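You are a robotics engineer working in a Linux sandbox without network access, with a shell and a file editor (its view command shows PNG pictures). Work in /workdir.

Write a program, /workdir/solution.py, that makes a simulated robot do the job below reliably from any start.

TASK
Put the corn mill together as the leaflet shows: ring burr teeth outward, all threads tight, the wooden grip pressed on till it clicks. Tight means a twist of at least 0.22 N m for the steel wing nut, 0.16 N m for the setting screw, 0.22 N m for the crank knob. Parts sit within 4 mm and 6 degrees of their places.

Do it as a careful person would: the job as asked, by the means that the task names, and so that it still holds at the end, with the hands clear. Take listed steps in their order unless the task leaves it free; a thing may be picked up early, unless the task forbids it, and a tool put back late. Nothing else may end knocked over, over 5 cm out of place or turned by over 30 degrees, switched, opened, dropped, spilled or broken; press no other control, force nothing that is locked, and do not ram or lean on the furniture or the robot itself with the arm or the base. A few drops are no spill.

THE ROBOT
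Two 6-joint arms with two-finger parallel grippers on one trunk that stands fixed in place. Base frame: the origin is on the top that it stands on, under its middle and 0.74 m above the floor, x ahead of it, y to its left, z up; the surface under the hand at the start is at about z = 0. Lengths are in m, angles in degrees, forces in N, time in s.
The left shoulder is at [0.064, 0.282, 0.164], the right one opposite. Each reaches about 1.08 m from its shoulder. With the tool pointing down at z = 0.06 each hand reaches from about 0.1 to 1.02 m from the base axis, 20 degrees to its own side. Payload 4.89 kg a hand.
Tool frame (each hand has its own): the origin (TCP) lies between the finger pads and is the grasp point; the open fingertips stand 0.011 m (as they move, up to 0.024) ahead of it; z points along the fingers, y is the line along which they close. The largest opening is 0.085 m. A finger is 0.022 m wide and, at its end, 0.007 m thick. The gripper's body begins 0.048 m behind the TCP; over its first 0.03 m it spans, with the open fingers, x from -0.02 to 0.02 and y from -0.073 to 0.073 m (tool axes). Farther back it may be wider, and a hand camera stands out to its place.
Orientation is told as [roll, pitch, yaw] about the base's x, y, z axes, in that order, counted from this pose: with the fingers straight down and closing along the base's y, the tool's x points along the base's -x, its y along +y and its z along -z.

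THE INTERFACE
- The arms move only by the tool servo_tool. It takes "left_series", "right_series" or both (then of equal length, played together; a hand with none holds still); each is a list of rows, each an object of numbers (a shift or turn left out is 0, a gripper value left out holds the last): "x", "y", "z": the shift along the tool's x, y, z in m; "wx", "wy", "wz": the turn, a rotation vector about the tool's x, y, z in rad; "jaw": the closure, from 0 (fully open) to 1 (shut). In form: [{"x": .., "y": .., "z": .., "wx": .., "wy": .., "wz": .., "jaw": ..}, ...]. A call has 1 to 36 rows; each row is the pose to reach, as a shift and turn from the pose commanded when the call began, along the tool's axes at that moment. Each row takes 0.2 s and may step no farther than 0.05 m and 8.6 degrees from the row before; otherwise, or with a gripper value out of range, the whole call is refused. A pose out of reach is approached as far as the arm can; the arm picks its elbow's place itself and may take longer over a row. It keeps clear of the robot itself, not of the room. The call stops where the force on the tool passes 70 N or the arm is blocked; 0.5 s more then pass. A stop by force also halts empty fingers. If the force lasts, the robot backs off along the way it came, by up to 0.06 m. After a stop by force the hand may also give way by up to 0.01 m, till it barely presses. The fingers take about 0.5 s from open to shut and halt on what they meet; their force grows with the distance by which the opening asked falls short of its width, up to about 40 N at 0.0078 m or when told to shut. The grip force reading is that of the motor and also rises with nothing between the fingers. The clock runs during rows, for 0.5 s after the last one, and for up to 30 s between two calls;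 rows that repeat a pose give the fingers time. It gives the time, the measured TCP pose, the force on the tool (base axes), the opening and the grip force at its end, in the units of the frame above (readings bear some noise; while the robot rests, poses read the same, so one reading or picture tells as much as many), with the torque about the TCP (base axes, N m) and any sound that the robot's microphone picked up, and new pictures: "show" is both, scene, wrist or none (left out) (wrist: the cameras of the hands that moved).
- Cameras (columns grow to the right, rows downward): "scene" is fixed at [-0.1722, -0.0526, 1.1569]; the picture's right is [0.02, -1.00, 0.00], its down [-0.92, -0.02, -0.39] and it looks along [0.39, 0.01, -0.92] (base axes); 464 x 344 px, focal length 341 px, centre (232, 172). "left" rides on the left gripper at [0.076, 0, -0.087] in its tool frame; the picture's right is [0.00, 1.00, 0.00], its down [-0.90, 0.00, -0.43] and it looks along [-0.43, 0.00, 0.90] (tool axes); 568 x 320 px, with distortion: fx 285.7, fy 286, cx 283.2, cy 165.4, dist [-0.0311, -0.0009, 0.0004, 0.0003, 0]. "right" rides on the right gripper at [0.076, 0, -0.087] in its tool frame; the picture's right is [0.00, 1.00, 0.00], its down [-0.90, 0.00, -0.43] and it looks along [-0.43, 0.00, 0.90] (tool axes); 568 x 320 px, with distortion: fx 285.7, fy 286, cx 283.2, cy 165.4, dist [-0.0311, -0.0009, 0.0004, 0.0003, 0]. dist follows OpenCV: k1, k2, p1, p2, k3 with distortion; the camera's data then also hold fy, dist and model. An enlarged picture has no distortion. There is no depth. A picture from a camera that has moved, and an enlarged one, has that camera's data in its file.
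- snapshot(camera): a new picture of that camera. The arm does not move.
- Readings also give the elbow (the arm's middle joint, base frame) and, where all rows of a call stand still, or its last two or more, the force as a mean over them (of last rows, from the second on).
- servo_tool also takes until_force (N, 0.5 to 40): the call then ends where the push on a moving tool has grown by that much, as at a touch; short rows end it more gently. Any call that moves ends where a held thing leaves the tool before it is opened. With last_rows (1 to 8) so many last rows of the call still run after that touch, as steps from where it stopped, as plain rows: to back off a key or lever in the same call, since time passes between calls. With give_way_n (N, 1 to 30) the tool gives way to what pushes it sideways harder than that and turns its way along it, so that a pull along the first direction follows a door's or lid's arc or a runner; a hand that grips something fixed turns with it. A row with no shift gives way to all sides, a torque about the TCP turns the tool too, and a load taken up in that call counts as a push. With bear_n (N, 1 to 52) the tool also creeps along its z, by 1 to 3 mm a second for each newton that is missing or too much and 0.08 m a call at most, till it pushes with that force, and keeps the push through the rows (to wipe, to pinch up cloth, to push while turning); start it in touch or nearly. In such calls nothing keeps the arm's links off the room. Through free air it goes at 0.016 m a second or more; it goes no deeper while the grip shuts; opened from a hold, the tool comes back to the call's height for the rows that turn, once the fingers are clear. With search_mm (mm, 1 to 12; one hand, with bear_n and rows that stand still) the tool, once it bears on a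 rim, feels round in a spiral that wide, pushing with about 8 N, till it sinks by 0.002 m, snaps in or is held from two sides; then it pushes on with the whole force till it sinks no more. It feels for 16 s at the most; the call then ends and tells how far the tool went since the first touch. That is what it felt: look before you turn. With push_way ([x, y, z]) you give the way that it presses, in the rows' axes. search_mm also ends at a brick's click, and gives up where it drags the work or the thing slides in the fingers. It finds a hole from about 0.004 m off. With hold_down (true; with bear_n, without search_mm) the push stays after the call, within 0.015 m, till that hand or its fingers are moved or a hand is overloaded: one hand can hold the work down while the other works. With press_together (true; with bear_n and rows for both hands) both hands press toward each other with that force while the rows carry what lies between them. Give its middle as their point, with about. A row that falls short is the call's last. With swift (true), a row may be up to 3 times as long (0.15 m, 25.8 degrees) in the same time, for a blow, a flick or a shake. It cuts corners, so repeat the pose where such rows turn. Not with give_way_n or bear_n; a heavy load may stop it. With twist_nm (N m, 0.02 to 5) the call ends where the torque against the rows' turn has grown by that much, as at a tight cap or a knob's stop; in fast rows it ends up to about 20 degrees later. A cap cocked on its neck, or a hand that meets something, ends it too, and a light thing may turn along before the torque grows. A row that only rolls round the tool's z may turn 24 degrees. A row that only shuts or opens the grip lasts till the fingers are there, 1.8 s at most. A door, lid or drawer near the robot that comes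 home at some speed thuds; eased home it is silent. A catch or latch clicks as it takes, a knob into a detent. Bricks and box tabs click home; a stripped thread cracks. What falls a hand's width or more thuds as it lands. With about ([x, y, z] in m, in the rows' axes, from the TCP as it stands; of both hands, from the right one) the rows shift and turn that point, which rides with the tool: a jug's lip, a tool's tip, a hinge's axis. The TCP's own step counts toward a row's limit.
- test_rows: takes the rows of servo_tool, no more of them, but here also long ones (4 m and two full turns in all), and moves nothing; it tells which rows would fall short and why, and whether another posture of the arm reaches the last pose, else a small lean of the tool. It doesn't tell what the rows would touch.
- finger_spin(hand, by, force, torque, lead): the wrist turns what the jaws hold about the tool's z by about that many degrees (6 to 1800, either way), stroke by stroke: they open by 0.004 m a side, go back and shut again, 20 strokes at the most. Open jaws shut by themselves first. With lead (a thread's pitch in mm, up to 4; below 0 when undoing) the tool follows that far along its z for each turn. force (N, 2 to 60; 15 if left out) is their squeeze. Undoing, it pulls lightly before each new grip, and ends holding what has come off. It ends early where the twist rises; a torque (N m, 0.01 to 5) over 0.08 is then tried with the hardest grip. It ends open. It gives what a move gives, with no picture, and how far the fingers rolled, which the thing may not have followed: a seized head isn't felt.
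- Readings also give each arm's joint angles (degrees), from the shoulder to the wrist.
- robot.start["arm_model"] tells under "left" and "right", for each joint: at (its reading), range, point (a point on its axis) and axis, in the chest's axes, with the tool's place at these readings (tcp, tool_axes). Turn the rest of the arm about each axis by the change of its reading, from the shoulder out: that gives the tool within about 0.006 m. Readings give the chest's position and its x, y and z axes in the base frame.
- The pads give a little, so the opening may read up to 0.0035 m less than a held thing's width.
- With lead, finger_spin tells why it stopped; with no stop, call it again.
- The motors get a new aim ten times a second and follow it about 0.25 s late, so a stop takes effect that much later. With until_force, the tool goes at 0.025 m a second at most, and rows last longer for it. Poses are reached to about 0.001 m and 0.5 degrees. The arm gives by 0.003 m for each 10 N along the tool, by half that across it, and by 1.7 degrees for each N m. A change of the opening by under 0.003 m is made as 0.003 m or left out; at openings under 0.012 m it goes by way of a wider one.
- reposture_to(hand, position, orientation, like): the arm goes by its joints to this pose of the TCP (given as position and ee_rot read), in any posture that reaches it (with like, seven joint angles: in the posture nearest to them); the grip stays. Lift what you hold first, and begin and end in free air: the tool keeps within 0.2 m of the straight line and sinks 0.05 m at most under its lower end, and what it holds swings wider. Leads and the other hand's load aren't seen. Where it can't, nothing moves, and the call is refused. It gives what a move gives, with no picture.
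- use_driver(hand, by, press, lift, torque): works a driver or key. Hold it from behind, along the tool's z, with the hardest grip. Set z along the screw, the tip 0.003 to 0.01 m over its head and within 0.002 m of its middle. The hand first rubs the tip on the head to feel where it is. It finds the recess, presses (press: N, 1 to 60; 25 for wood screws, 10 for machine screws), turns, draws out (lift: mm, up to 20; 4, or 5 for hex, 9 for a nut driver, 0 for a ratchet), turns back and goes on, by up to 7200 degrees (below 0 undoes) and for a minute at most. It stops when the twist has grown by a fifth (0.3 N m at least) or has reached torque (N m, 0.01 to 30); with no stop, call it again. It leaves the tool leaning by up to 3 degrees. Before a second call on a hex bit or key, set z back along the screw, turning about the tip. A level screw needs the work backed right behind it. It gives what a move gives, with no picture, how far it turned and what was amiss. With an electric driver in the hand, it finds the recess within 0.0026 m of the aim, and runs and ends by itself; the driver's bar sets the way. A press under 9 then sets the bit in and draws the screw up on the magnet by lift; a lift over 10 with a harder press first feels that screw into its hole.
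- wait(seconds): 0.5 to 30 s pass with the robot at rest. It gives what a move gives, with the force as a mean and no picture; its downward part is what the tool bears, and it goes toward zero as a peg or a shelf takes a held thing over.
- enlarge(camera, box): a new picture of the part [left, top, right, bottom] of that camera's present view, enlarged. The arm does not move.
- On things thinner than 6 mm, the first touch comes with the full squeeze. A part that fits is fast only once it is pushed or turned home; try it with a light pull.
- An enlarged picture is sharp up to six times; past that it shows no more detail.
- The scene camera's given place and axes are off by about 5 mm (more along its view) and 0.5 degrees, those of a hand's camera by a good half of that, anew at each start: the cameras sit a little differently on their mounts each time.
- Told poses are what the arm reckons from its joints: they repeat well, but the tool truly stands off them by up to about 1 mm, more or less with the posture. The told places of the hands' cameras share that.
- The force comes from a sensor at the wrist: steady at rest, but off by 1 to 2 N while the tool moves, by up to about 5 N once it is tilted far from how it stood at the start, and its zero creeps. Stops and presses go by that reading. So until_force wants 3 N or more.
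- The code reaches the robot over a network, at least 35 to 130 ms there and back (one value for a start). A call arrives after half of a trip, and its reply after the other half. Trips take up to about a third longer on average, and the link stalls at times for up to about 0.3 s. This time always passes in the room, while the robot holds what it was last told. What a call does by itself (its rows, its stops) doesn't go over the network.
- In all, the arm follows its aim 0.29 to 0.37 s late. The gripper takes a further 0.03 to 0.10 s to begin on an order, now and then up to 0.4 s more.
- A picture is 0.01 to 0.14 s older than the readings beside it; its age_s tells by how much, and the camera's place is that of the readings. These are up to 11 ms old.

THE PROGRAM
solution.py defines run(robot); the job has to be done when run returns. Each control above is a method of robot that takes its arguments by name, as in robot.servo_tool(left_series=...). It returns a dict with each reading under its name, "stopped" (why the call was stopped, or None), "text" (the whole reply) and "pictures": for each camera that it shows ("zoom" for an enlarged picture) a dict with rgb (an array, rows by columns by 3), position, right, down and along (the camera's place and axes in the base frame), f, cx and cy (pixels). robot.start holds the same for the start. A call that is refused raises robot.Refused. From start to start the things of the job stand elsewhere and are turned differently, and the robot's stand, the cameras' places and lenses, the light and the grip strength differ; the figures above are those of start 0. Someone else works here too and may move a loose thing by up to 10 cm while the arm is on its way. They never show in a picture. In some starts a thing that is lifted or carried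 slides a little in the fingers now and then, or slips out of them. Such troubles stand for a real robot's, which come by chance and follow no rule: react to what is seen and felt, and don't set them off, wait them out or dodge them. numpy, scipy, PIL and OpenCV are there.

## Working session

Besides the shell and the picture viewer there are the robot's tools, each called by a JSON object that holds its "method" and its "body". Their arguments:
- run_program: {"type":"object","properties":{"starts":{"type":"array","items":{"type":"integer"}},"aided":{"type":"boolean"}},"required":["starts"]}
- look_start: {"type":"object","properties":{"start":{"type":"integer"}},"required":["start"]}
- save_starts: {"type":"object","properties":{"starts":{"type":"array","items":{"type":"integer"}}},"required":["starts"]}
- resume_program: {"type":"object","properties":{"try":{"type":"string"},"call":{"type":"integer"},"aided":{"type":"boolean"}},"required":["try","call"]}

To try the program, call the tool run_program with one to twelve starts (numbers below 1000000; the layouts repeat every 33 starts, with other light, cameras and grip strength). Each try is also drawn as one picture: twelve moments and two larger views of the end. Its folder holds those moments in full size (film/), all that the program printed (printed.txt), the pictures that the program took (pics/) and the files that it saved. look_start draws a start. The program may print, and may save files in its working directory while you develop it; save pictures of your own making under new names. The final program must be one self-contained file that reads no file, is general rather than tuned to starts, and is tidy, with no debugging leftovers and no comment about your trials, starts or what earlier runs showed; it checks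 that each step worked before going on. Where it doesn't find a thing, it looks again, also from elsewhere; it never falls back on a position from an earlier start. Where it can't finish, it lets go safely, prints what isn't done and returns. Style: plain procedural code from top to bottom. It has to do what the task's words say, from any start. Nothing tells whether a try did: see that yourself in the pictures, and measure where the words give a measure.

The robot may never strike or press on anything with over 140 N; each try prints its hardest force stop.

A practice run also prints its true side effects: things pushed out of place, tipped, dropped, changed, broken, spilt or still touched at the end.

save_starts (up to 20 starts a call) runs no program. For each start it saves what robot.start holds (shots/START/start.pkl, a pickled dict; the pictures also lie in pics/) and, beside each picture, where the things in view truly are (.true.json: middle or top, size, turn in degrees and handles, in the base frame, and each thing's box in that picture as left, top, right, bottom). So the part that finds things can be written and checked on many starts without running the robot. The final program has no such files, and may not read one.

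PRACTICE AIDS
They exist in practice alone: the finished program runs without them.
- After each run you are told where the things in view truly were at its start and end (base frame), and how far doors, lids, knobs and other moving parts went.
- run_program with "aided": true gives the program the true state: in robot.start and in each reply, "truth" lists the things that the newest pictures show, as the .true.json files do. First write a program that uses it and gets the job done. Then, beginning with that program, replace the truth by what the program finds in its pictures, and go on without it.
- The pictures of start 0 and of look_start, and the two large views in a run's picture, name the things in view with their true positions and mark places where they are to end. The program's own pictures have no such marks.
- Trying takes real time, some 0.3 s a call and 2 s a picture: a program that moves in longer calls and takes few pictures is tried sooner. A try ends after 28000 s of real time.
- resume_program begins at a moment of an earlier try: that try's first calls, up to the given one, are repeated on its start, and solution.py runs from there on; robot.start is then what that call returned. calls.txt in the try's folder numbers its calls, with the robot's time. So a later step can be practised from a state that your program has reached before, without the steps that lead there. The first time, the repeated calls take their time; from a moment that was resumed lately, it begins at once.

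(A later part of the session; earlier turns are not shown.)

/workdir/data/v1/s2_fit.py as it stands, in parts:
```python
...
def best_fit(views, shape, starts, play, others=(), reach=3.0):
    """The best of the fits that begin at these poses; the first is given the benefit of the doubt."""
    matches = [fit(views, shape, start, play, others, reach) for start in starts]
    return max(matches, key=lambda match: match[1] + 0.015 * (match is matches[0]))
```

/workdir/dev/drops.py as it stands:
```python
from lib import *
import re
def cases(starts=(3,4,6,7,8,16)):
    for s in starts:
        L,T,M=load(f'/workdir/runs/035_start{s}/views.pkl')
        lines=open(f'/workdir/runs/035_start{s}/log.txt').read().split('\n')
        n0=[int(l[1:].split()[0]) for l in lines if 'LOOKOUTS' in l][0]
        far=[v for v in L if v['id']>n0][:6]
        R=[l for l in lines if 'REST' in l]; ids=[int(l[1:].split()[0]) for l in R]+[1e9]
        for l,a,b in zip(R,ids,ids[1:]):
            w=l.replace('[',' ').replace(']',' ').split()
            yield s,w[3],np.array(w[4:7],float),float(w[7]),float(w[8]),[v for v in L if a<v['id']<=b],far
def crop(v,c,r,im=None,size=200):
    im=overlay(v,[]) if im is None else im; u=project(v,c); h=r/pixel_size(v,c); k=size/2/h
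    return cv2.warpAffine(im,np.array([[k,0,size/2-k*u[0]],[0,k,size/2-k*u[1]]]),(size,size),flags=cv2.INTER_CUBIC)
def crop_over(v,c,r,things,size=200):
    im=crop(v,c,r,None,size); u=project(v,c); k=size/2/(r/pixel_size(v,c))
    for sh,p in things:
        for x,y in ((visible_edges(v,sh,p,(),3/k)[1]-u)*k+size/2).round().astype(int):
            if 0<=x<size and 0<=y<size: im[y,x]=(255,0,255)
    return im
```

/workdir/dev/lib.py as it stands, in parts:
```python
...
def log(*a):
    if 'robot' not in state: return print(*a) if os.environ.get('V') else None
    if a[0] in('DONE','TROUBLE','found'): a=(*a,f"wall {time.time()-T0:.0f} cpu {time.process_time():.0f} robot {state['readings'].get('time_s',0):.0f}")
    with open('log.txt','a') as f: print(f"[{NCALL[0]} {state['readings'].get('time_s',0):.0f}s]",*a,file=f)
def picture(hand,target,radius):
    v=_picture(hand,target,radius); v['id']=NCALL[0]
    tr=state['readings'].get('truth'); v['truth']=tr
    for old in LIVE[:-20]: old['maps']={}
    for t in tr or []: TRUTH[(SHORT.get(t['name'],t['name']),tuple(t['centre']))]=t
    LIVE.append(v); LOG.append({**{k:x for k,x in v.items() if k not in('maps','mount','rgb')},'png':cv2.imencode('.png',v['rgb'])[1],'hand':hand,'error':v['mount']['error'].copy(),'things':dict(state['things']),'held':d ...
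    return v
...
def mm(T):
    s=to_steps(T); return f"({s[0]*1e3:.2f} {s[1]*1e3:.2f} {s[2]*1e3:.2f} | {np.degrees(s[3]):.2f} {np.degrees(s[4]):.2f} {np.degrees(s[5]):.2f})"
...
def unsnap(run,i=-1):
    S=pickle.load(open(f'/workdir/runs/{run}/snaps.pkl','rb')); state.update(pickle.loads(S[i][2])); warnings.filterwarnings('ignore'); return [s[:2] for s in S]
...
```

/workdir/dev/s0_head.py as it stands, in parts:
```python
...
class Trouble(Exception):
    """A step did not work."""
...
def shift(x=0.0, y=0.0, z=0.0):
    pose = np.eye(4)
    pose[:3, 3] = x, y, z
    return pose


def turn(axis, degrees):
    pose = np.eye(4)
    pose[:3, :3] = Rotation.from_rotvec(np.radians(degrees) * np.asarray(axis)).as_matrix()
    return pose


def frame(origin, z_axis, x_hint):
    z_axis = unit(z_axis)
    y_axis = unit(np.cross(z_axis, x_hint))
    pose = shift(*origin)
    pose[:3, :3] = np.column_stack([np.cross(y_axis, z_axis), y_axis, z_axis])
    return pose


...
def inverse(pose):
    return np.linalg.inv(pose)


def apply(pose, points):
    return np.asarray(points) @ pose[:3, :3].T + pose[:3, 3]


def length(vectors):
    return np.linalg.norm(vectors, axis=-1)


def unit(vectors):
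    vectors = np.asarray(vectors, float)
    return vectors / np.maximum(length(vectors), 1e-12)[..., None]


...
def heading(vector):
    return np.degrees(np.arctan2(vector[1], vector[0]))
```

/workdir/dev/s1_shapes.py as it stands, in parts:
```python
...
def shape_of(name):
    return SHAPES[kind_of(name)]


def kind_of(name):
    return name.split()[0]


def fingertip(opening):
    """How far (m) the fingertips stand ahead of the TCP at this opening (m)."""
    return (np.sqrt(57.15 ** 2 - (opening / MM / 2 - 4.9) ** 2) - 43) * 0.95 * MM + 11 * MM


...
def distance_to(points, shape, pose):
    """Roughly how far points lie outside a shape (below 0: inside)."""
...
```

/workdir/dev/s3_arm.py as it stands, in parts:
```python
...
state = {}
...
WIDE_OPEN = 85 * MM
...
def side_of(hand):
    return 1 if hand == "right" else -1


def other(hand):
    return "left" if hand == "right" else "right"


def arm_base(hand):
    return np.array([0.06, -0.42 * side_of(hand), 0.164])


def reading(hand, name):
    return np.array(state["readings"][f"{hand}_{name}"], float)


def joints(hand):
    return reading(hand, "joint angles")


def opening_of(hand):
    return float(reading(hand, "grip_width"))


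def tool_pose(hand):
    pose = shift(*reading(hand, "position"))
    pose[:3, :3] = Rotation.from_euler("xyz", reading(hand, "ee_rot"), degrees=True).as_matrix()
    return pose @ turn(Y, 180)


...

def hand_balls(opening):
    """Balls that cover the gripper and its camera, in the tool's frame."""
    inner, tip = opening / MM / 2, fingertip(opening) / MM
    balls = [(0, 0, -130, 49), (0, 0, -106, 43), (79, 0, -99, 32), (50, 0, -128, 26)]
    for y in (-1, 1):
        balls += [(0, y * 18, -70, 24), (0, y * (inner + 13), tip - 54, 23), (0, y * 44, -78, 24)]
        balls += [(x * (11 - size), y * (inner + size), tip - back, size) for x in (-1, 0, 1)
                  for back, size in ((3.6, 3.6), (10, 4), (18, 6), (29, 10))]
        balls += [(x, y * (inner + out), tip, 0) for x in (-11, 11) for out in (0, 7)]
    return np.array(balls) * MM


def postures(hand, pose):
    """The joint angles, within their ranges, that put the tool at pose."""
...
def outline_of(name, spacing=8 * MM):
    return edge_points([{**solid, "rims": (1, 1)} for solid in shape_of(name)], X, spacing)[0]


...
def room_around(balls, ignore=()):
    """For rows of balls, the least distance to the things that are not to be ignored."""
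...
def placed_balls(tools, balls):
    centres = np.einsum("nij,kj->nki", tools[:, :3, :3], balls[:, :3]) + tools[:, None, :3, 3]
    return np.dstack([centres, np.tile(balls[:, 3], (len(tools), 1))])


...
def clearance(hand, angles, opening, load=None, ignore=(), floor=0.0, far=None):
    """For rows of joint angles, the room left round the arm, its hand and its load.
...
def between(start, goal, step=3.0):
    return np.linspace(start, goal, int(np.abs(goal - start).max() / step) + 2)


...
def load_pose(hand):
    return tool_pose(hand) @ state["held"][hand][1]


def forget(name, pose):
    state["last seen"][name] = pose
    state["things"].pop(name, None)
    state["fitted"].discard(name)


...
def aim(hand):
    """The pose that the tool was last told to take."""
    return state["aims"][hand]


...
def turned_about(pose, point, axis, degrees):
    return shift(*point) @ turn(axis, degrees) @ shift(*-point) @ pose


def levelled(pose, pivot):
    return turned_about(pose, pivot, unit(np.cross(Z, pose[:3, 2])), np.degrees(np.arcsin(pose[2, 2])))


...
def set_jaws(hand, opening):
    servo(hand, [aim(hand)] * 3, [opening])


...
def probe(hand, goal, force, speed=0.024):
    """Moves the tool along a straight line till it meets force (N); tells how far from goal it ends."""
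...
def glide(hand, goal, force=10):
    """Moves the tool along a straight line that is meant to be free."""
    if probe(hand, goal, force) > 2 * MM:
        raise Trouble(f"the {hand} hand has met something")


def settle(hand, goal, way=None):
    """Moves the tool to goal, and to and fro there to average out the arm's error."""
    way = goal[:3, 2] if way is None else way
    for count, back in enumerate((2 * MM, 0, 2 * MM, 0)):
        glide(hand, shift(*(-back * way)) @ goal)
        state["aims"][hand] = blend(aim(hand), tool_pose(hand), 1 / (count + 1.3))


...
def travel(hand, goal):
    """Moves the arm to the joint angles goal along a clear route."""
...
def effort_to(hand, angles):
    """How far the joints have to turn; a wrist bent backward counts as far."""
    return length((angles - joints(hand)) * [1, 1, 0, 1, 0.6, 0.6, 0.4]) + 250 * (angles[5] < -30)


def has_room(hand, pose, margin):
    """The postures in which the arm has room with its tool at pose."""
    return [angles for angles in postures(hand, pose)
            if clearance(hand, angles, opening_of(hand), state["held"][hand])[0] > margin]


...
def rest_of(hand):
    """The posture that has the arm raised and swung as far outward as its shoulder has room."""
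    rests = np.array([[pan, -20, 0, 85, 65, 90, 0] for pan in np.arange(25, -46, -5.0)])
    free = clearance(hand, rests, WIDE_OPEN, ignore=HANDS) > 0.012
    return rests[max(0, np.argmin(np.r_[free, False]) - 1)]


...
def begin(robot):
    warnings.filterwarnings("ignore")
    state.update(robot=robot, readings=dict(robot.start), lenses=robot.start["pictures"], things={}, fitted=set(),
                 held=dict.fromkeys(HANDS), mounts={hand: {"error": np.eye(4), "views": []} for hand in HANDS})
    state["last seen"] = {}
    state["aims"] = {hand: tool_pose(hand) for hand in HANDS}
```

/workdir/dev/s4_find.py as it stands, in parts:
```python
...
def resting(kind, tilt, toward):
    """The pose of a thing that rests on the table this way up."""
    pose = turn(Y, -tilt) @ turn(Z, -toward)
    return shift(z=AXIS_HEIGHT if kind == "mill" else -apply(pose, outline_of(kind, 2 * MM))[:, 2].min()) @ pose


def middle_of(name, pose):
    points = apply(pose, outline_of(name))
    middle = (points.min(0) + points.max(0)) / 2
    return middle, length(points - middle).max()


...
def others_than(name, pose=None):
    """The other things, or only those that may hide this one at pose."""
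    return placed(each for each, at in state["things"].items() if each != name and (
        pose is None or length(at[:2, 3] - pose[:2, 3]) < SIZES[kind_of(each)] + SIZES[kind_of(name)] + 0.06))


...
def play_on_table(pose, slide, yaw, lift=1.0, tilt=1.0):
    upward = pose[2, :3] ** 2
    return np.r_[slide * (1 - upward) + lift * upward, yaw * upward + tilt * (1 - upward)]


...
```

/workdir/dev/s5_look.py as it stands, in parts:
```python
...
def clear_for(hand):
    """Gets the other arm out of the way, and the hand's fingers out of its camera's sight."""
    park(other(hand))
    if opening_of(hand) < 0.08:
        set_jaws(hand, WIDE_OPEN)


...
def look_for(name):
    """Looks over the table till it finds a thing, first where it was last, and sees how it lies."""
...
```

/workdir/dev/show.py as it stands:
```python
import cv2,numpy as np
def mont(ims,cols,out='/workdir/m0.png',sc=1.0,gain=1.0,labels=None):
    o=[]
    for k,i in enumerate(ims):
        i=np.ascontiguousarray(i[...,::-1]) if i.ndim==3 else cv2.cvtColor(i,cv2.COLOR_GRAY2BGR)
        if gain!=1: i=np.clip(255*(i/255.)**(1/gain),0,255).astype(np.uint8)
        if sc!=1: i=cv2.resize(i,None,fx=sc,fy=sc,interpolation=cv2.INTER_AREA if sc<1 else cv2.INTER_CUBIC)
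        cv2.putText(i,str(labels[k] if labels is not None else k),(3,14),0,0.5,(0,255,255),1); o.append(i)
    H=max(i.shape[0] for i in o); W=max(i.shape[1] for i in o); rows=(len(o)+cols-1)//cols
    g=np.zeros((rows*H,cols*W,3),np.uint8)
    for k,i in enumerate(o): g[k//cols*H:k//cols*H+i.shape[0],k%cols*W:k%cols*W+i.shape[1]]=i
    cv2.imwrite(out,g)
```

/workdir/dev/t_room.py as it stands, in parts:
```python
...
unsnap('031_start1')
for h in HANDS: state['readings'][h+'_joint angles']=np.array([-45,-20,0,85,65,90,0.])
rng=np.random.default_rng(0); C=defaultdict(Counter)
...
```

```bash
cd /workdir/dev && cat > s6_hand.py <<'E'
# ---------------------------------------------------------------- holds

def grasp(width, tips, z_axis, x_axis, spare=20):
    """A hold across width (mm), with the middle of the fingertips at tips (mm) in the part's frame."""
    pose = frame(np.multiply(tips, MM), z_axis, x_axis) @ shift(z=-fingertip(width * MM))
    return {"pose": pose, "width": width * MM, "opening": (width + spare) * MM, "cost": 0}


def turned(holds, angles):
    """The holds, turned about the part's z."""
    return [{**hold, "pose": turn(Z, angle) @ hold["pose"]} for hold in holds for angle in angles]


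def either_way(holds):
    """The holds with the camera on either side."""
    return [{**hold, "pose": hold["pose"] @ turn(Z, angle)} for hold in holds for angle in (0, 180)]


def tilted(holds, angles):
    """The holds, tilted along the pads so that the fingertips' lower corners stay as high as before."""
    found = []
    for hold, angle in product(holds, angles):
        corner = shift(x=-np.sign(angle) * 11 * MM, z=fingertip(hold["width"]))
        inward = shift(x=np.clip(angle / 45, -1, 1) * 11 * MM)
        found.append({**hold, "pose": hold["pose"] @ inward @ corner @ turn(Y, angle) @ inverse(corner)})
    return found


def all_round(name, holds):
    """The holds in every turn that is the same to the part."""
    return turned(holds, range(0, 360, PERIOD[kind_of(name)] or 30))


SLANTS = (0, 12, -12, 22, -22)
# how a part that rests as usual is held when it is put on
HOLDS = {
    "ring": either_way(tilted([grasp(21, (0, 35.2, 4.0), -Z, X, 16)], SLANTS)),
    "auger": turned([grasp(40, (-15, 0, 50), -X, Z)], [9, -11, 29]),
    "hub": tilted([grasp(30, (0, 0, 9.2), -Z, X)], SLANTS),
    "yoke": tilted([grasp(28, (0, 0, 1.5), -Z, Y)], SLANTS),
    "nut": tilted([grasp(34, (0, 0, 5), -Z, Y, 16)], (0, -20, 20, -40, 40)),
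    "screw": tilted([grasp(40, (0, 0, 5), -Z, Y, 16)], (0, -20, 20, -40, 40)),
    "crank": [grasp(16, (-30, 0, 1.5), -Z, X), *tilted([grasp(16, (-30, 0, 1.5), -Z, -X)], (0, -15))],
    "knob": either_way(tilted([grasp(32.5, (3.1, 0, 5), -Z, Y)], SLANTS)),
    "grip": (tilted([grasp(29, (-12, 0, 42), -X, Z)], (-20, -35))
             + tilted([grasp(29, (-12, 0, 42), -X, -Z)], [55])),
    "hopper": either_way([grasp(3.8, (0, 58, 78.5), -Z, X)]),
}
# where else a part can be pinched: the width and the middle (mm), and the line along which the fingers close
ACROSS = [apply(turn(Z, angle), Y) for angle in (0, 25, -25, 60, -60, 90)]
PINCHES = {
    "ring": [(21, (0, 35.2, 4.5), Y), (9, (0, 38, 4.5), Z)],
    "auger": [(40, (0, 0, z), line) for z in (25, 45, 65) for line in ACROSS[:3]],
    "hub": [(30, (0, 0, 20), Y), (7.2, (0, 37, 3.6), Z)],
    "yoke": [*[(28, (0, y, 4), X) for y in (0, 28, 52)], (7.5, (0, 35, 3.75), Z), (22, (0, 0, 14), Y)],
    "nut": [*[(34, (0, 0, 12.5), X + slant * Y) for slant in (0, 0.3, -0.3)],
            *[(14, (0, 0, 5), line) for line in ACROSS[:3]]],
    "screw": [*[(40, (0, 0, 15), X + slant * Y) for slant in (0, 0.3, -0.3)],
              *[(7, (0, 0, -14), line) for line in ACROSS]],
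    "crank": [*[(16, (x, 0, 6), Y) for x in (-30, -50, -68)], (8, (-45, 0, 6), Z),
              *[(32, (0, 0, 7), line) for line in ACROSS[:3]], *[(10, (-95, 0, 35), line) for line in ACROSS]],
    "knob": [(32.5, (3.1, 0, 13), X), (35.2, (-6.3, 0, 13), Y)],
    "grip": [(29, (0, 0, z), Y) for z in (20, 36, 54)],
    "hopper": [(3.8, (0, 58, 85), Y), (45, (0, 0, 6), Y)],
}


def hand_for(name):
    return "left" if name in ("crank", "knob", "grip", "hopper") else "right"


def lowest(balls, ups):
    """How far balls reach down, for each of these ways up."""
    return (balls[:, :3] @ np.atleast_2d(ups).T - balls[:, 3:]).min(0)


def hand_at(pose, opening):
    return placed_balls(pose[None], hand_balls(opening))[0]


def spare_holds(name):
    """Holds for a part as it lies now: each of its pinches from all sides, as deep as there is room."""
    kind, pose, holds = kind_of(name), state["things"][name], []
    floor = apply(pose, outline_of(name, 2 * MM))[:, 2].min()
    floor *= floor > 2 * MM
    for (width, middle, line), spin, angle in product(PINCHES[kind], range(0, 360, PERIOD[kind] or 30),
                                                      range(-60, 61, 15)):
        across = apply(turn(Z, spin), unit(line))
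        centred = (frame(apply(turn(Z, spin), middle) * MM, across, -pose[2, :3] + 1e-3 * X)
                   @ frame((0, 0, 0), X, Y) @ turn(Y, angle))
        if (pose @ centred)[2, 2] > -0.4:
            continue
        for aside in {0, np.sign(angle) * 6 * MM}:
            tool = centred @ shift(x=aside, z=-fingertip(width * MM))
            room = (lowest(hand_at(pose @ tool, width * MM), Z)[0] - floor) / -(pose @ tool)[2, 2]
            for depth in np.arange(min(room - 0.3 * MM, 10 * MM), 2.5 * MM, -2 * MM):
                balls = np.vstack([hand_at(tool @ shift(z=depth), (width + more) * MM) for more in (5, 14)])
                if (distance_to(balls[:, :3], SHAPES[kind], np.eye(4)) > balls[:, 3]).all():
                    holds.append({"pose": tool @ shift(z=depth), "width": width * MM, "opening": (width + 14) * MM,
                                  "cost": 250 - 15000 * depth + 5000 * abs(aside) + 300 * abs(across @ pose[2, :3])})
                    break
    return either_way(holds)


def setting_holds(name):
    """The spare holds, each with the way up, nearest to the usual one, in which it can set the part down."""
    kind, holds = kind_of(name), []
    options = [(apply(turn(Z, toward + spin) @ turn(Y, tilt) @ turn(Z, way) @ turn(Y, fall), Z),
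                10 * abs(tilt - WAYS_UP[kind][0][0]) + 15 * fall)
               for tilt, toward in WAYS_UP[kind] + [(180, 0)] * (kind == "ring")
               for spin in range(0, 360, PERIOD[kind] if PERIOD[kind] > 90 else 15)
               for fall, way in [(0, 0), *product((10, 20, 35), range(0, 360, 45))]
               if not (kind == "ring" and tilt and fall)]
    ups, costs = map(np.array, zip(*options))
    foot = (outline_of(name, 2 * MM) @ ups.T).min(0)
    for hold in spare_holds(name):
        balls = np.vstack([hand_at(hold["pose"], hold[key]) for key in ("width", "opening")])
        balls[:, 3] *= 1.15
        fits = np.flatnonzero((lowest(balls, ups) > foot - MM) & (ups @ hold["pose"][:3, 2] < -0.4))
        if len(fits):
            best = fits[costs[fits].argmin()]
            holds.append({**hold, "up": ups[best], "cost": hold["cost"] + costs[best]})
    return holds


def way_to_take(name, hand, holds, suits=None):
    """The handiest hold that suits and that the hand has room for, with the posture before it; or None."""
    at, far, found = state["things"][name], rest_of(other(hand)), []
    middle = middle_of(name, at)[0]

    def awkwardness(hold):
        pose = at @ hold["pose"]
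        return hold["cost"] + 300 * length(pose[:2, 2]) + 3000 * length((apply(pose, 0.015 * Z) - middle)[:2])

    for hold in sorted(holds, key=awkwardness):
        pose = at @ hold["pose"]
        balls = hand_at(pose, hold["opening"])
        if found and awkwardness(hold) + 100 > min(way["cost"] for way in found):
            break
        if (pose[2, 2] > -0.4 or lowest(balls, Z) < -0.5 * MM or room_around(balls[None], [name]) < 1.5 * MM
                or any(np.less(gap(pose, failed), (4 * MM, 5)).all() for failed in state["failed holds"])):
            continue
        for angles, above in product(postures(hand, pose), postures(hand, pose @ shift(z=-0.06))):
            if np.abs(above - angles).max() < 30:
                room = min(*clearance(hand, between(angles, above, 5), hold["opening"], None, [name], -0.02, far),
                           *clearance(hand, above, WIDE_OPEN, far=far))
                if room > 1.5 * MM and (suits is None or suits(hold)):
                    cost = awkwardness(hold) + effort_to(hand, angles) + 20000 * max(0.015 - room, 0)
                    found.append({**hold, "cost": cost, "above": above})
    return min(found, key=lambda way: way["cost"], default=None)


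# ---------------------------------------------------------------- taking things and putting them down

def look_closely(name, hand):
    """Fits a thing on the table to a picture from close by; tells whether it is still as it was."""
    before, kind = state["things"][name], kind_of(name)
    middle, radius = middle_of(name, before)
    starts = [before] + [before @ shift(z=71.1 * MM) @ turn(Y, 180) @ turn(Z, 180)] * (kind == "grip")
    play = play_on_table(before, 5, 8 if PERIOD[kind] or abs(before[2, 2]) < 0.95 else 0, 0.2, 0.3)
    pose, share = best_fit([picture(hand, middle, radius + 0.015)], shape_of(name), starts, play,
                           others_than(name, before), 4.0)
    log('close', name, mm(inverse(before) @ pose), round(share, 2), joints(hand))
    state["things"][name] = pose
    if share < (0.4 if kind in ("nut", "knob", "auger") else 0.52):
        forget(name, before)
    return name in state["things"] and gap(before, pose)[0] < 8 * MM


def take(name, hand, way):
    """Tries to pick a thing up from the table; tells whether the hand has it."""
    clear_for(hand)
    travel(hand, way["above"])
    if not look_closely(name, hand):
        return False
    goal = state["things"][name] @ way["pose"]
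    set_jaws(hand, way["opening"])
    settle(hand, goal @ shift(z=-0.035))
    if probe(hand, goal, 6, 0.02) < 2 * MM:
        set_jaws(hand, 0)
    log('closed', name, hand, opening_of(hand), way["width"], mm(inverse(goal) @ tool_pose(hand)), reading(hand, 'force'), 'tool', goal[:3, 2].round(2))
    forget(name, state["things"][name])
    if abs(opening_of(hand) - way["width"] + 0.5 * MM) < 3 * MM:
        state["held"][hand] = (name, inverse(way["pose"]))
    else:
        state["failed holds"].append(goal)
        set_jaws(hand, way["opening"])
    glide(hand, shift(z=0.01) @ goal @ shift(z=-0.04), 20)
    return bool(state["held"][hand])


def tool_for(pose, in_hand):
    """The tool's pose that has its load at pose; a nearly level tool is kept quite level."""
    tool = pose @ inverse(in_hand)
    return levelled(tool, pose[:3, 3]) if abs(tool[2, 2]) < 0.15 else tool


def let_go(hand, spare=14 * MM):
    name, in_hand = state["held"][hand]
    state["things"][name] = tool_pose(hand) @ in_hand
    state["held"][hand] = None
    set_jaws(hand, opening_of(hand) + spare)


def set_down(hand, drop):
    """Lowers the load, by drop at the most, till it touches; then lets go."""
    name = state["held"][hand][0]
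    probe(hand, shift(z=-drop) @ aim(hand), 5, 0.012)
    log('set down', name, load_pose(hand)[:3, 3], apply(load_pose(hand), outline_of(name))[:, 2].min().round(4), reading(hand, 'force'))
    let_go(hand)
    glide(hand, aim(hand) @ shift(z=-0.05))


# the room that the work takes at the two ends of the mill, in its frame
WORK_SPACE = {"right": [box(-140, 50, -90, 90, 0, 95), box(-85, 50, -120, 120, 0, 450)],
              "left": [box(-140, 50, -75, 75, -330, -100), box(-85, 50, -120, 120, -520, -100)]}


def free_places(name, pose):
    """Places on the table for a thing that rests as at pose, the best first."""
    mill, side = state["things"]["mill"], -side_of(hand_for(name))
    places = np.array([(x, side * y, 0) for x in np.arange(0.16, 0.61, 0.02) for y in np.arange(-0.1, 0.5, 0.02)])
    middle, radius = middle_of(name, pose)
    balls = np.stack([np.column_stack([places + height * Z, np.full(len(places), radius)])
                      for height in (0.01, 0.12)], 1)
    room = np.min([room_around(balls, [name]), length(places[:, :2]) - radius - 0.14,
                   0.55 - radius - np.abs(places[:, 1] - mill[1, 3]),
                   *[length(places[:, :2] - arm_base(hand)[:2]) - radius - 0.2 for hand in HANDS],
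                   *[distance_to(places + 0.1 * Z, boxes[:1 + (middle[2] > 0.025)], mill) - radius + 0.03
                     for boxes in WORK_SPACE.values()]], 0)
    return places[np.argsort(0.05 * length(places - (0.4, side * 0.2, 0)) - room)][:25]


def put_aside(hand, up):
    """Puts the load down in the open, this way up in its own frame, turned as is handy."""
    name, in_hand = state["held"][hand]
    rest = resting(kind_of(name), np.degrees(np.arccos(np.clip(up[2], -1, 1))), heading(up))
    rest = shift(*-middle_of(name, rest)[0][:2]) @ rest
    rest = turn(Z, -90 * side_of(hand_for(name)) - heading(rest[:3, 2])) @ rest
    for place, yaw in product(free_places(name, rest), (0, 45, -45, 90, -90, 135, -135, 180)):
        goal = shift(*place) @ turn(Z, yaw) @ rest @ inverse(in_hand)
        for angles, above in product(postures(hand, goal), has_room(hand, shift(z=0.03) @ goal, 0.02)):
            if above[5] > 20 and np.abs(above - angles).max() < 20 and postures(hand, goal @ shift(z=-0.05)) and (
                    clearance(hand, angles, WIDE_OPEN, floor=-0.03)[0] > 0.01):
                travel(hand, above)
                return set_down(hand, 0.05)
    raise Trouble(f"there is no room for the {name}")


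def move_aside(name):
    """Moves a thing into the open by whichever hand gets at it, and turns it toward its usual way up."""
    for _ in range(5):
        if name not in state["things"]:
            look_for(name)
        holds, up = setting_holds(name), state["things"][name][2, :3]
        ways = [(hand, way) for hand in HANDS for way in [way_to_take(name, hand, holds)] if way]
        if not ways:
            raise Trouble(f"neither hand can get at the {name}")
        hand, way = min(ways, key=lambda each: each[1]["cost"])
        log('aside', name, hand, 'up', up.round(2), 'to', way["up"].round(2), round(way["cost"]))
        if take(name, hand, way):
            return put_aside(hand, way["up"])
    raise Trouble(f"the {name} can't be picked up")


def lies_on(upper, lower):
    """Whether one loose part lies on or in another."""
    above, below = [apply(state["things"][name], outline_of(name)) for name in (upper, lower)]
    outline = cv2.convexHull(below[:, :2].astype(np.float32))
    return above[:, 2].mean() > below[:, 2].mean() and any(
        cv2.pointPolygonTest(outline, point, False) > 0 for point in above[:, :2].tolist())


def clear_way(name):
    """Moves aside the other loose parts that lie on this one, or where it and its hand have to go."""
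    for each in SEATS:
        if each in state["things"] and each != name and each not in state["fitted"]:
            points = apply(state["things"][each], outline_of(each))
            if name in state["things"] and lies_on(each, name):
                forget(each, state["things"][each])
                move_aside(each)
            elif distance_to(points, WORK_SPACE[hand_for(name)], state["things"]["mill"]).min() < 0:
                move_aside(each)


E
python - <<'E'
s=open('/workdir/dev/s3_arm.py').read()
s=s.replace('''    state["last seen"] = {}
''','''    state.update({"last seen": {}, "failed holds": []})
''')
s=s.replace('def hand_balls(opening):','@lru_cache(maxsize=64)\ndef hand_balls(opening):')
open('/workdir/dev/s3_arm.py','w').write(s)
E
cat > t_hold.py <<'E'
from drops import *
import sys,time
unsnap('035_start10')
mill=state['things']['mill']; lf=shift(0.677,-0.2)
state['held']=dict.fromkeys(HANDS); state['failed holds']=[]; state['fitted']=set()
state['things']={'mill':mill,'leaflet':lf}
for h in HANDS: state['readings'][h+'_joint angles']=rest_of(h); state['readings'][h+'_grip_width']=0.085
import lib
def fake_travel(h,a): state['last']=a
lib.travel=fake_travel; lib.set_down=lambda h,d:None
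deg=lambda v:round(np.degrees(np.arccos(np.clip(v,-1,1))))
for kind in sys.argv[1].split(','):
    n=kind+' 1'*(kind=='nut')
    for w in WAYS_UP[kind]+[(180,0)]*(kind=='ring'):
        out=[]
        for yaw in (10,130,250):
            t0=time.time()
            state['things'][n]=shift(0.42,-0.28*side_of(hand_for(n)))@turn(Z,yaw)@resting(kind,*w)
            H=setting_holds(n); ways=[(h,x) for h in HANDS for x in [way_to_take(n,h,H)] if x]
            direct=way_to_take(n,hand_for(n),all_round(n,HOLDS[kind]))
            if not ways: out.append(f'NONE({len(H)})'); continue
            h,x=min(ways,key=lambda e:e[1]['cost']); P=state['things'].pop(n)@x['pose']
            state['held'][h]=(n,inverse(x['pose']))
            try: put_aside(h,x['up']); ok=''
            except Trouble: ok='NOROOM'
            state['held'][h]=None
            out.append(f"{'D' if direct else '-'}{h[0]} w{x['width']*1e3:.0f} pick{deg(-P[2,2])} up{deg(x['up'][2])} put{deg(-x['up']@x['pose'][:3,2])} {ok} {time.time()-t0:.1f}s")
        print(kind,w,' | '.join(out))
E
python t_hold.py ring,auger,hub,yoke,nut,screw,crank,knob,grip,hopper
```

```text
ring (0, 0) Dr w21 pick0 up0 put0  0.2s | Dr w21 pick0 up0 put0  0.2s | Dr w21 pick0 up0 put0  0.2s
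ring (90, 0) -r w9 pick0 up35 put55  0.2s | -r w21 pick45 up10 put38  0.2s | -r w21 pick45 up10 put38  0.2s
ring (180, 0) -r w21 pick0 up180 put0  0.1s | -r w21 pick0 up180 put0  0.1s | -r w21 pick0 up180 put0  0.2s
auger (90, 9) Dr w40 pick9 up90 put9  0.2s | Dr w40 pick9 up90 put9  0.2s | Dr w40 pick9 up90 put9  0.2s
hub (0, 0) Dr w30 pick0 up0 put0  0.3s | Dr w30 pick0 up0 put0  0.3s | Dr w30 pick0 up0 put0  0.3s
hub (147, 0) -r w7 pick58 up35 put56  0.7s | -r w7 pick57 up35 put55  0.2s | -r w7 pick57 up35 put55  0.4s
hub (180, 0) NONE(0) | NONE(0) | NONE(0)
yoke (0, 0) -l w28 pick0 up0 put0  0.2s | -l w28 pick0 up0 put0  0.2s | -l w28 pick0 up0 put0  0.2s
yoke (104, 0) NONE(48) | NONE(48) | NONE(48)
yoke (180, 0) -l w28 pick0 up118 put62  0.3s | -l w28 pick0 up118 put62  0.2s | -l w28 pick0 up118 put62  0.2s
nut (0, 0) NONE(240) | NONE(240) | NONE(240)
nut (94, 72) NONE(40) | NONE(40) | NONE(40)
nut (94, 108) NONE(40) | NONE(40) | NONE(40)
nut (119, 90) NONE(12) | NONE(12) | NONE(12)
nut (180, 0) NONE(216) | NONE(216) | NONE(216)
screw (90, 90) NONE(99) | NONE(99) | NONE(99)
screw (90, 70) NONE(90) | NONE(90) | NONE(90)
screw (90, 110) NONE(90) | NONE(90) | NONE(90)
screw (106, 90) NONE(162) | NONE(162) | NONE(162)
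screw (0, 0) Dr w40 pick15 up70 put55  1.2s | Dr w40 pick15 up70 put55  1.2s | Dr w40 pick15 up70 put55  1.2s
crank (0, 0) Dl w16 pick0 up0 put0  0.1s | Dl w16 pick0 up0 put0  0.1s | Dl w16 pick0 up0 put0  0.1s
crank (90, 89) -l w8 pick0 up35 put66 NOROOM 0.5s | -l w8 pick0 up35 put66 NOROOM 0.4s | -l w10 pick30 up0 put60  0.1s
crank (90, -89) -l w8 pick0 up35 put66 NOROOM 0.5s | -l w10 pick30 up0 put60  0.1s | -l w10 pick30 up0 put60  0.1s
crank (156, 180) -l w10 pick60 up35 put61  0.2s | -l w10 pick61 up35 put65  0.2s | -l w10 pick60 up35 put61  0.2s
knob (0, 0) Dl w32 pick0 up0 put0  0.1s | Dl w32 pick0 up0 put0  0.1s | Dl w32 pick0 up0 put0  0.1s
knob (56, 0) -l w35 pick15 up0 put41  0.1s | -l w35 pick15 up0 put41  0.1s | -l w35 pick15 up0 put41  0.1s
knob (90, 0) -l w35 pick15 up10 put65  0.1s | -l w35 pick15 up10 put65  0.0s | -l w35 pick15 up10 put65  0.0s
knob (180, 0) -l w32 pick60 up83 put37  0.1s | -l w32 pick60 up83 put37  0.1s | -l w32 pick60 up83 put37  0.1s
grip (90, 0) Dl w29 pick0 up90 put0  0.2s | Dl w29 pick0 up90 put0  0.2s | Dl w29 pick0 up90 put0  0.2s
hopper (0, 0) Dl w4 pick0 up0 put0  0.4s | Dl w4 pick0 up0 put0  0.4s | Dl w4 pick0 up0 put0  0.4s
hopper (64, 0) Dl w4 pick30 up0 put46  0.6s | Dl w4 pick15 up0 put49  0.3s | Dl w4 pick15 up0 put49  0.3s
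hopper (180, 0) -l w45 pick60 up64 put58  0.3s | -l w45 pick60 up64 put58  0.3s | -l w45 pick60 up64 put58  0.3s
```

```bash
cd /workdir/dev && python - <<'E'
s=open('s6_hand.py').read()
s=s.replace('"ring": [(21, (0, 35.2, 4.5), Y), (9, (0, 38, 4.5), Z)]','"ring": [(21, (0, 35.2, 7), Y), (21, (0, 35.2, 2), Y), (9, (0, 38, 4.5), Z)]')
s=s.replace('[(28, (0, y, 4), X) for y in (0, 28, 52)]','[(28, (0, y, z), X) for y in (0, 28, 52) for z in (1, 6.5)]')
s=s.replace('''"yoke": [*[(28, (0, y, z), X) for y in (0, 28, 52) for z in (1, 6.5)], (7.5''','''"yoke": [*[(28, (0, y, z), X) for y in (0, 28, 52) for z in (1, 6.5)],
             (7.5''')
s=s.replace('(7.2, (0, 37, 3.6), Z)]','(7.2, (0, 37, 3.6), Z), (7.2, (0, 39, 3.6), Z + 0.5 * Y)]')
s=s.replace("np.sign(angle) * 6 * MM","np.sign(angle) * 7 * MM")
s=s.replace('''    for hold in spare_holds(name):
        balls = np.vstack([hand_at(hold["pose"], hold[key]) for key in ("width", "opening")])
        balls[:, 3] *= 1.15
        fits = np.flatnonzero((lowest(balls, ups) > foot - MM) & (ups @ hold["pose"][:3, 2] < -0.4))
        if len(fits):
            best = fits[costs[fits].argmin()]
            holds.append({**hold, "up": ups[best], "cost": hold["cost"] + costs[best]})
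''','''    for hold in spare_holds(name):
        tool = inverse(as_held(name, hold))
        balls = np.vstack([hand_at(tool, hold[key]) for key in ("width", "opening")]) * [1, 1, 1, 1.15]
        steepness = -ups @ tool[:3, 2]
        cost = np.where((lowest(balls, ups) > foot - MM) & (steepness > 0.48), costs + 300 * (1 - steepness), np.inf)
        if cost.min() < np.inf:
            holds.append({**hold, "up": ups[cost.argmin()], "cost": hold["cost"] + cost.min()})
''')
s=s.replace('''def setting_holds(name):''','''def as_held(name, hold):
    """A part's pose in the tool's frame; the hub burr, pinched askew by its faces, comes to lie flat on the pads."""
    tool = hold["pose"]
    if name == "hub" and abs(tool[2, 1]) > 0.5:
        tool = turned_about(tool, apply(tool, 0.018 * Z), tool[:3, 0], np.degrees(np.arctan(tool[2, 2] / tool[2, 1])))
    return inverse(tool)


def setting_holds(name):''')
s=s.replace('''(name, inverse(way["pose"]))''','''(name, as_held(name, way))''')
open('s6_hand.py','w').write(s)
s=open('t_hold.py').read()
s=s.replace("mill=state['things']['mill'];","mill=state['things']['mill']; mill[1,3]=0;").replace("inverse(x['pose'])","as_held(n,x)").replace("x['pose'][:3,2]","as_held(n,x)[2,:3]")
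open('t_hold.py','w').write(s)
E
python t_hold.py ring,hub,yoke,nut,screw,crank,knob
```

```text
ring (0, 0) Dr w21 pick0 up0 put0  0.2s | Dr w21 pick0 up0 put0  0.2s | Dr w21 pick0 up0 put0  0.2s
ring (90, 0) -r w9 pick0 up35 put55  0.3s | -r w21 pick45 up10 put35  0.2s | -r w21 pick45 up10 put35  0.3s
ring (180, 0) -r w21 pick60 up90 put30  0.4s | -r w21 pick60 up90 put30  0.4s | -r w21 pick60 up90 put30  0.4s
hub (0, 0) Dr w30 pick0 up0 put0  0.3s | Dr w30 pick0 up0 put0  0.3s | Dr w30 pick0 up0 put0  0.3s
hub (147, 0) -r w7 pick30 up35 put55  0.8s | -r w7 pick30 up35 put55  0.3s | -r w7 pick30 up35 put55  0.2s
hub (180, 0) -r w7 pick63 up35 put55  0.3s | -r w7 pick63 up35 put55  0.3s | -r w7 pick63 up35 put55  0.3s
yoke (0, 0) Dr w28 pick0 up0 put0  0.1s | Dr w28 pick0 up0 put0  0.1s | Dr w28 pick0 up0 put0  0.1s
yoke (104, 0) -r w8 pick20 up35 put60  0.1s | -r w8 pick20 up35 put60  0.1s | -r w8 pick20 up35 put60  0.1s
yoke (180, 0) -r w28 pick15 up118 put59  0.1s | -r w28 pick15 up118 put59  0.1s | -r w28 pick15 up118 put59  0.1s
nut (0, 0) Dr w34 pick0 up0 put0  0.1s | Dr w34 pick0 up0 put0  0.1s | Dr w34 pick0 up0 put0  0.2s
nut (94, 72) -r w34 pick15 up20 put60  0.1s | -r w34 pick60 up10 put25  0.1s | -r w34 pick60 up10 put25  0.1s
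nut (94, 108) -r w34 pick15 up20 put60  0.1s | -r w34 pick60 up10 put25  0.1s | -r w34 pick60 up10 put25  0.1s
nut (119, 90) -r w34 pick0 up119 put0  0.1s | -r w34 pick0 up119 put0  0.1s | -r w34 pick0 up119 put0  0.1s
nut (180, 0) -r w14 pick45 up117 put24  0.2s | -r w14 pick45 up117 put24  0.2s | -r w14 pick45 up117 put24  0.2s
screw (90, 90) -r w7 pick0 up90 put0  0.1s | -r w40 pick0 up90 put0  0.1s | -r w7 pick0 up90 put0  0.1s
screw (90, 70) -r w40 pick3 up90 put3  0.1s | -r w40 pick3 up90 put3  0.1s | -r w40 pick3 up90 put3  0.1s
screw (90, 110) -r w40 pick3 up90 put3  0.1s | -r w40 pick3 up90 put3  0.1s | -r w40 pick3 up90 put3  0.1s
screw (106, 90) -r w40 pick0 up90 put16  0.1s | -r w40 pick0 up90 put16  0.1s | -r w40 pick0 up90 put16  0.1s
screw (0, 0) Dr w40 pick60 up80 put20  0.4s | Dr w40 pick60 up80 put20  0.4s | Dr w7 pick60 up97 put37  0.4s
crank (0, 0) Dl w16 pick0 up0 put0  0.1s | Dl w16 pick0 up0 put0  0.1s | Dl w16 pick0 up0 put0  0.1s
crank (90, 89) -l w10 pick1 up35 put55  0.1s | -l w10 pick45 up0 put45  0.2s | -l w10 pick30 up0 put60  0.1s
crank (90, -89) -l w8 pick15 up35 put60  0.1s | -l w10 pick30 up0 put60  0.1s | -l w10 pick30 up0 put60  0.1s
crank (156, 180) -l w10 pick60 up35 put61  0.2s | -l w10 pick50 up90 put45  0.2s | -l w10 pick60 up35 put61  0.2s
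knob (0, 0) Dl w32 pick0 up0 put0  0.1s | Dl w32 pick0 up0 put0  0.1s | Dl w32 pick0 up0 put0  0.1s
knob (56, 0) -l w35 pick15 up0 put41  0.1s | -l w35 pick15 up0 put41  0.1s | -l w35 pick15 up0 put41  0.1s
knob (90, 0) -l w35 pick15 up20 put55  0.1s | -l w35 pick15 up20 put55  0.0s | -l w35 pick15 up20 put55  0.0s
knob (180, 0) -l w35 pick15 up125 put40  0.1s | -l w35 pick15 up125 put40  0.1s | -l w35 pick15 up125 put40  0.1s
```

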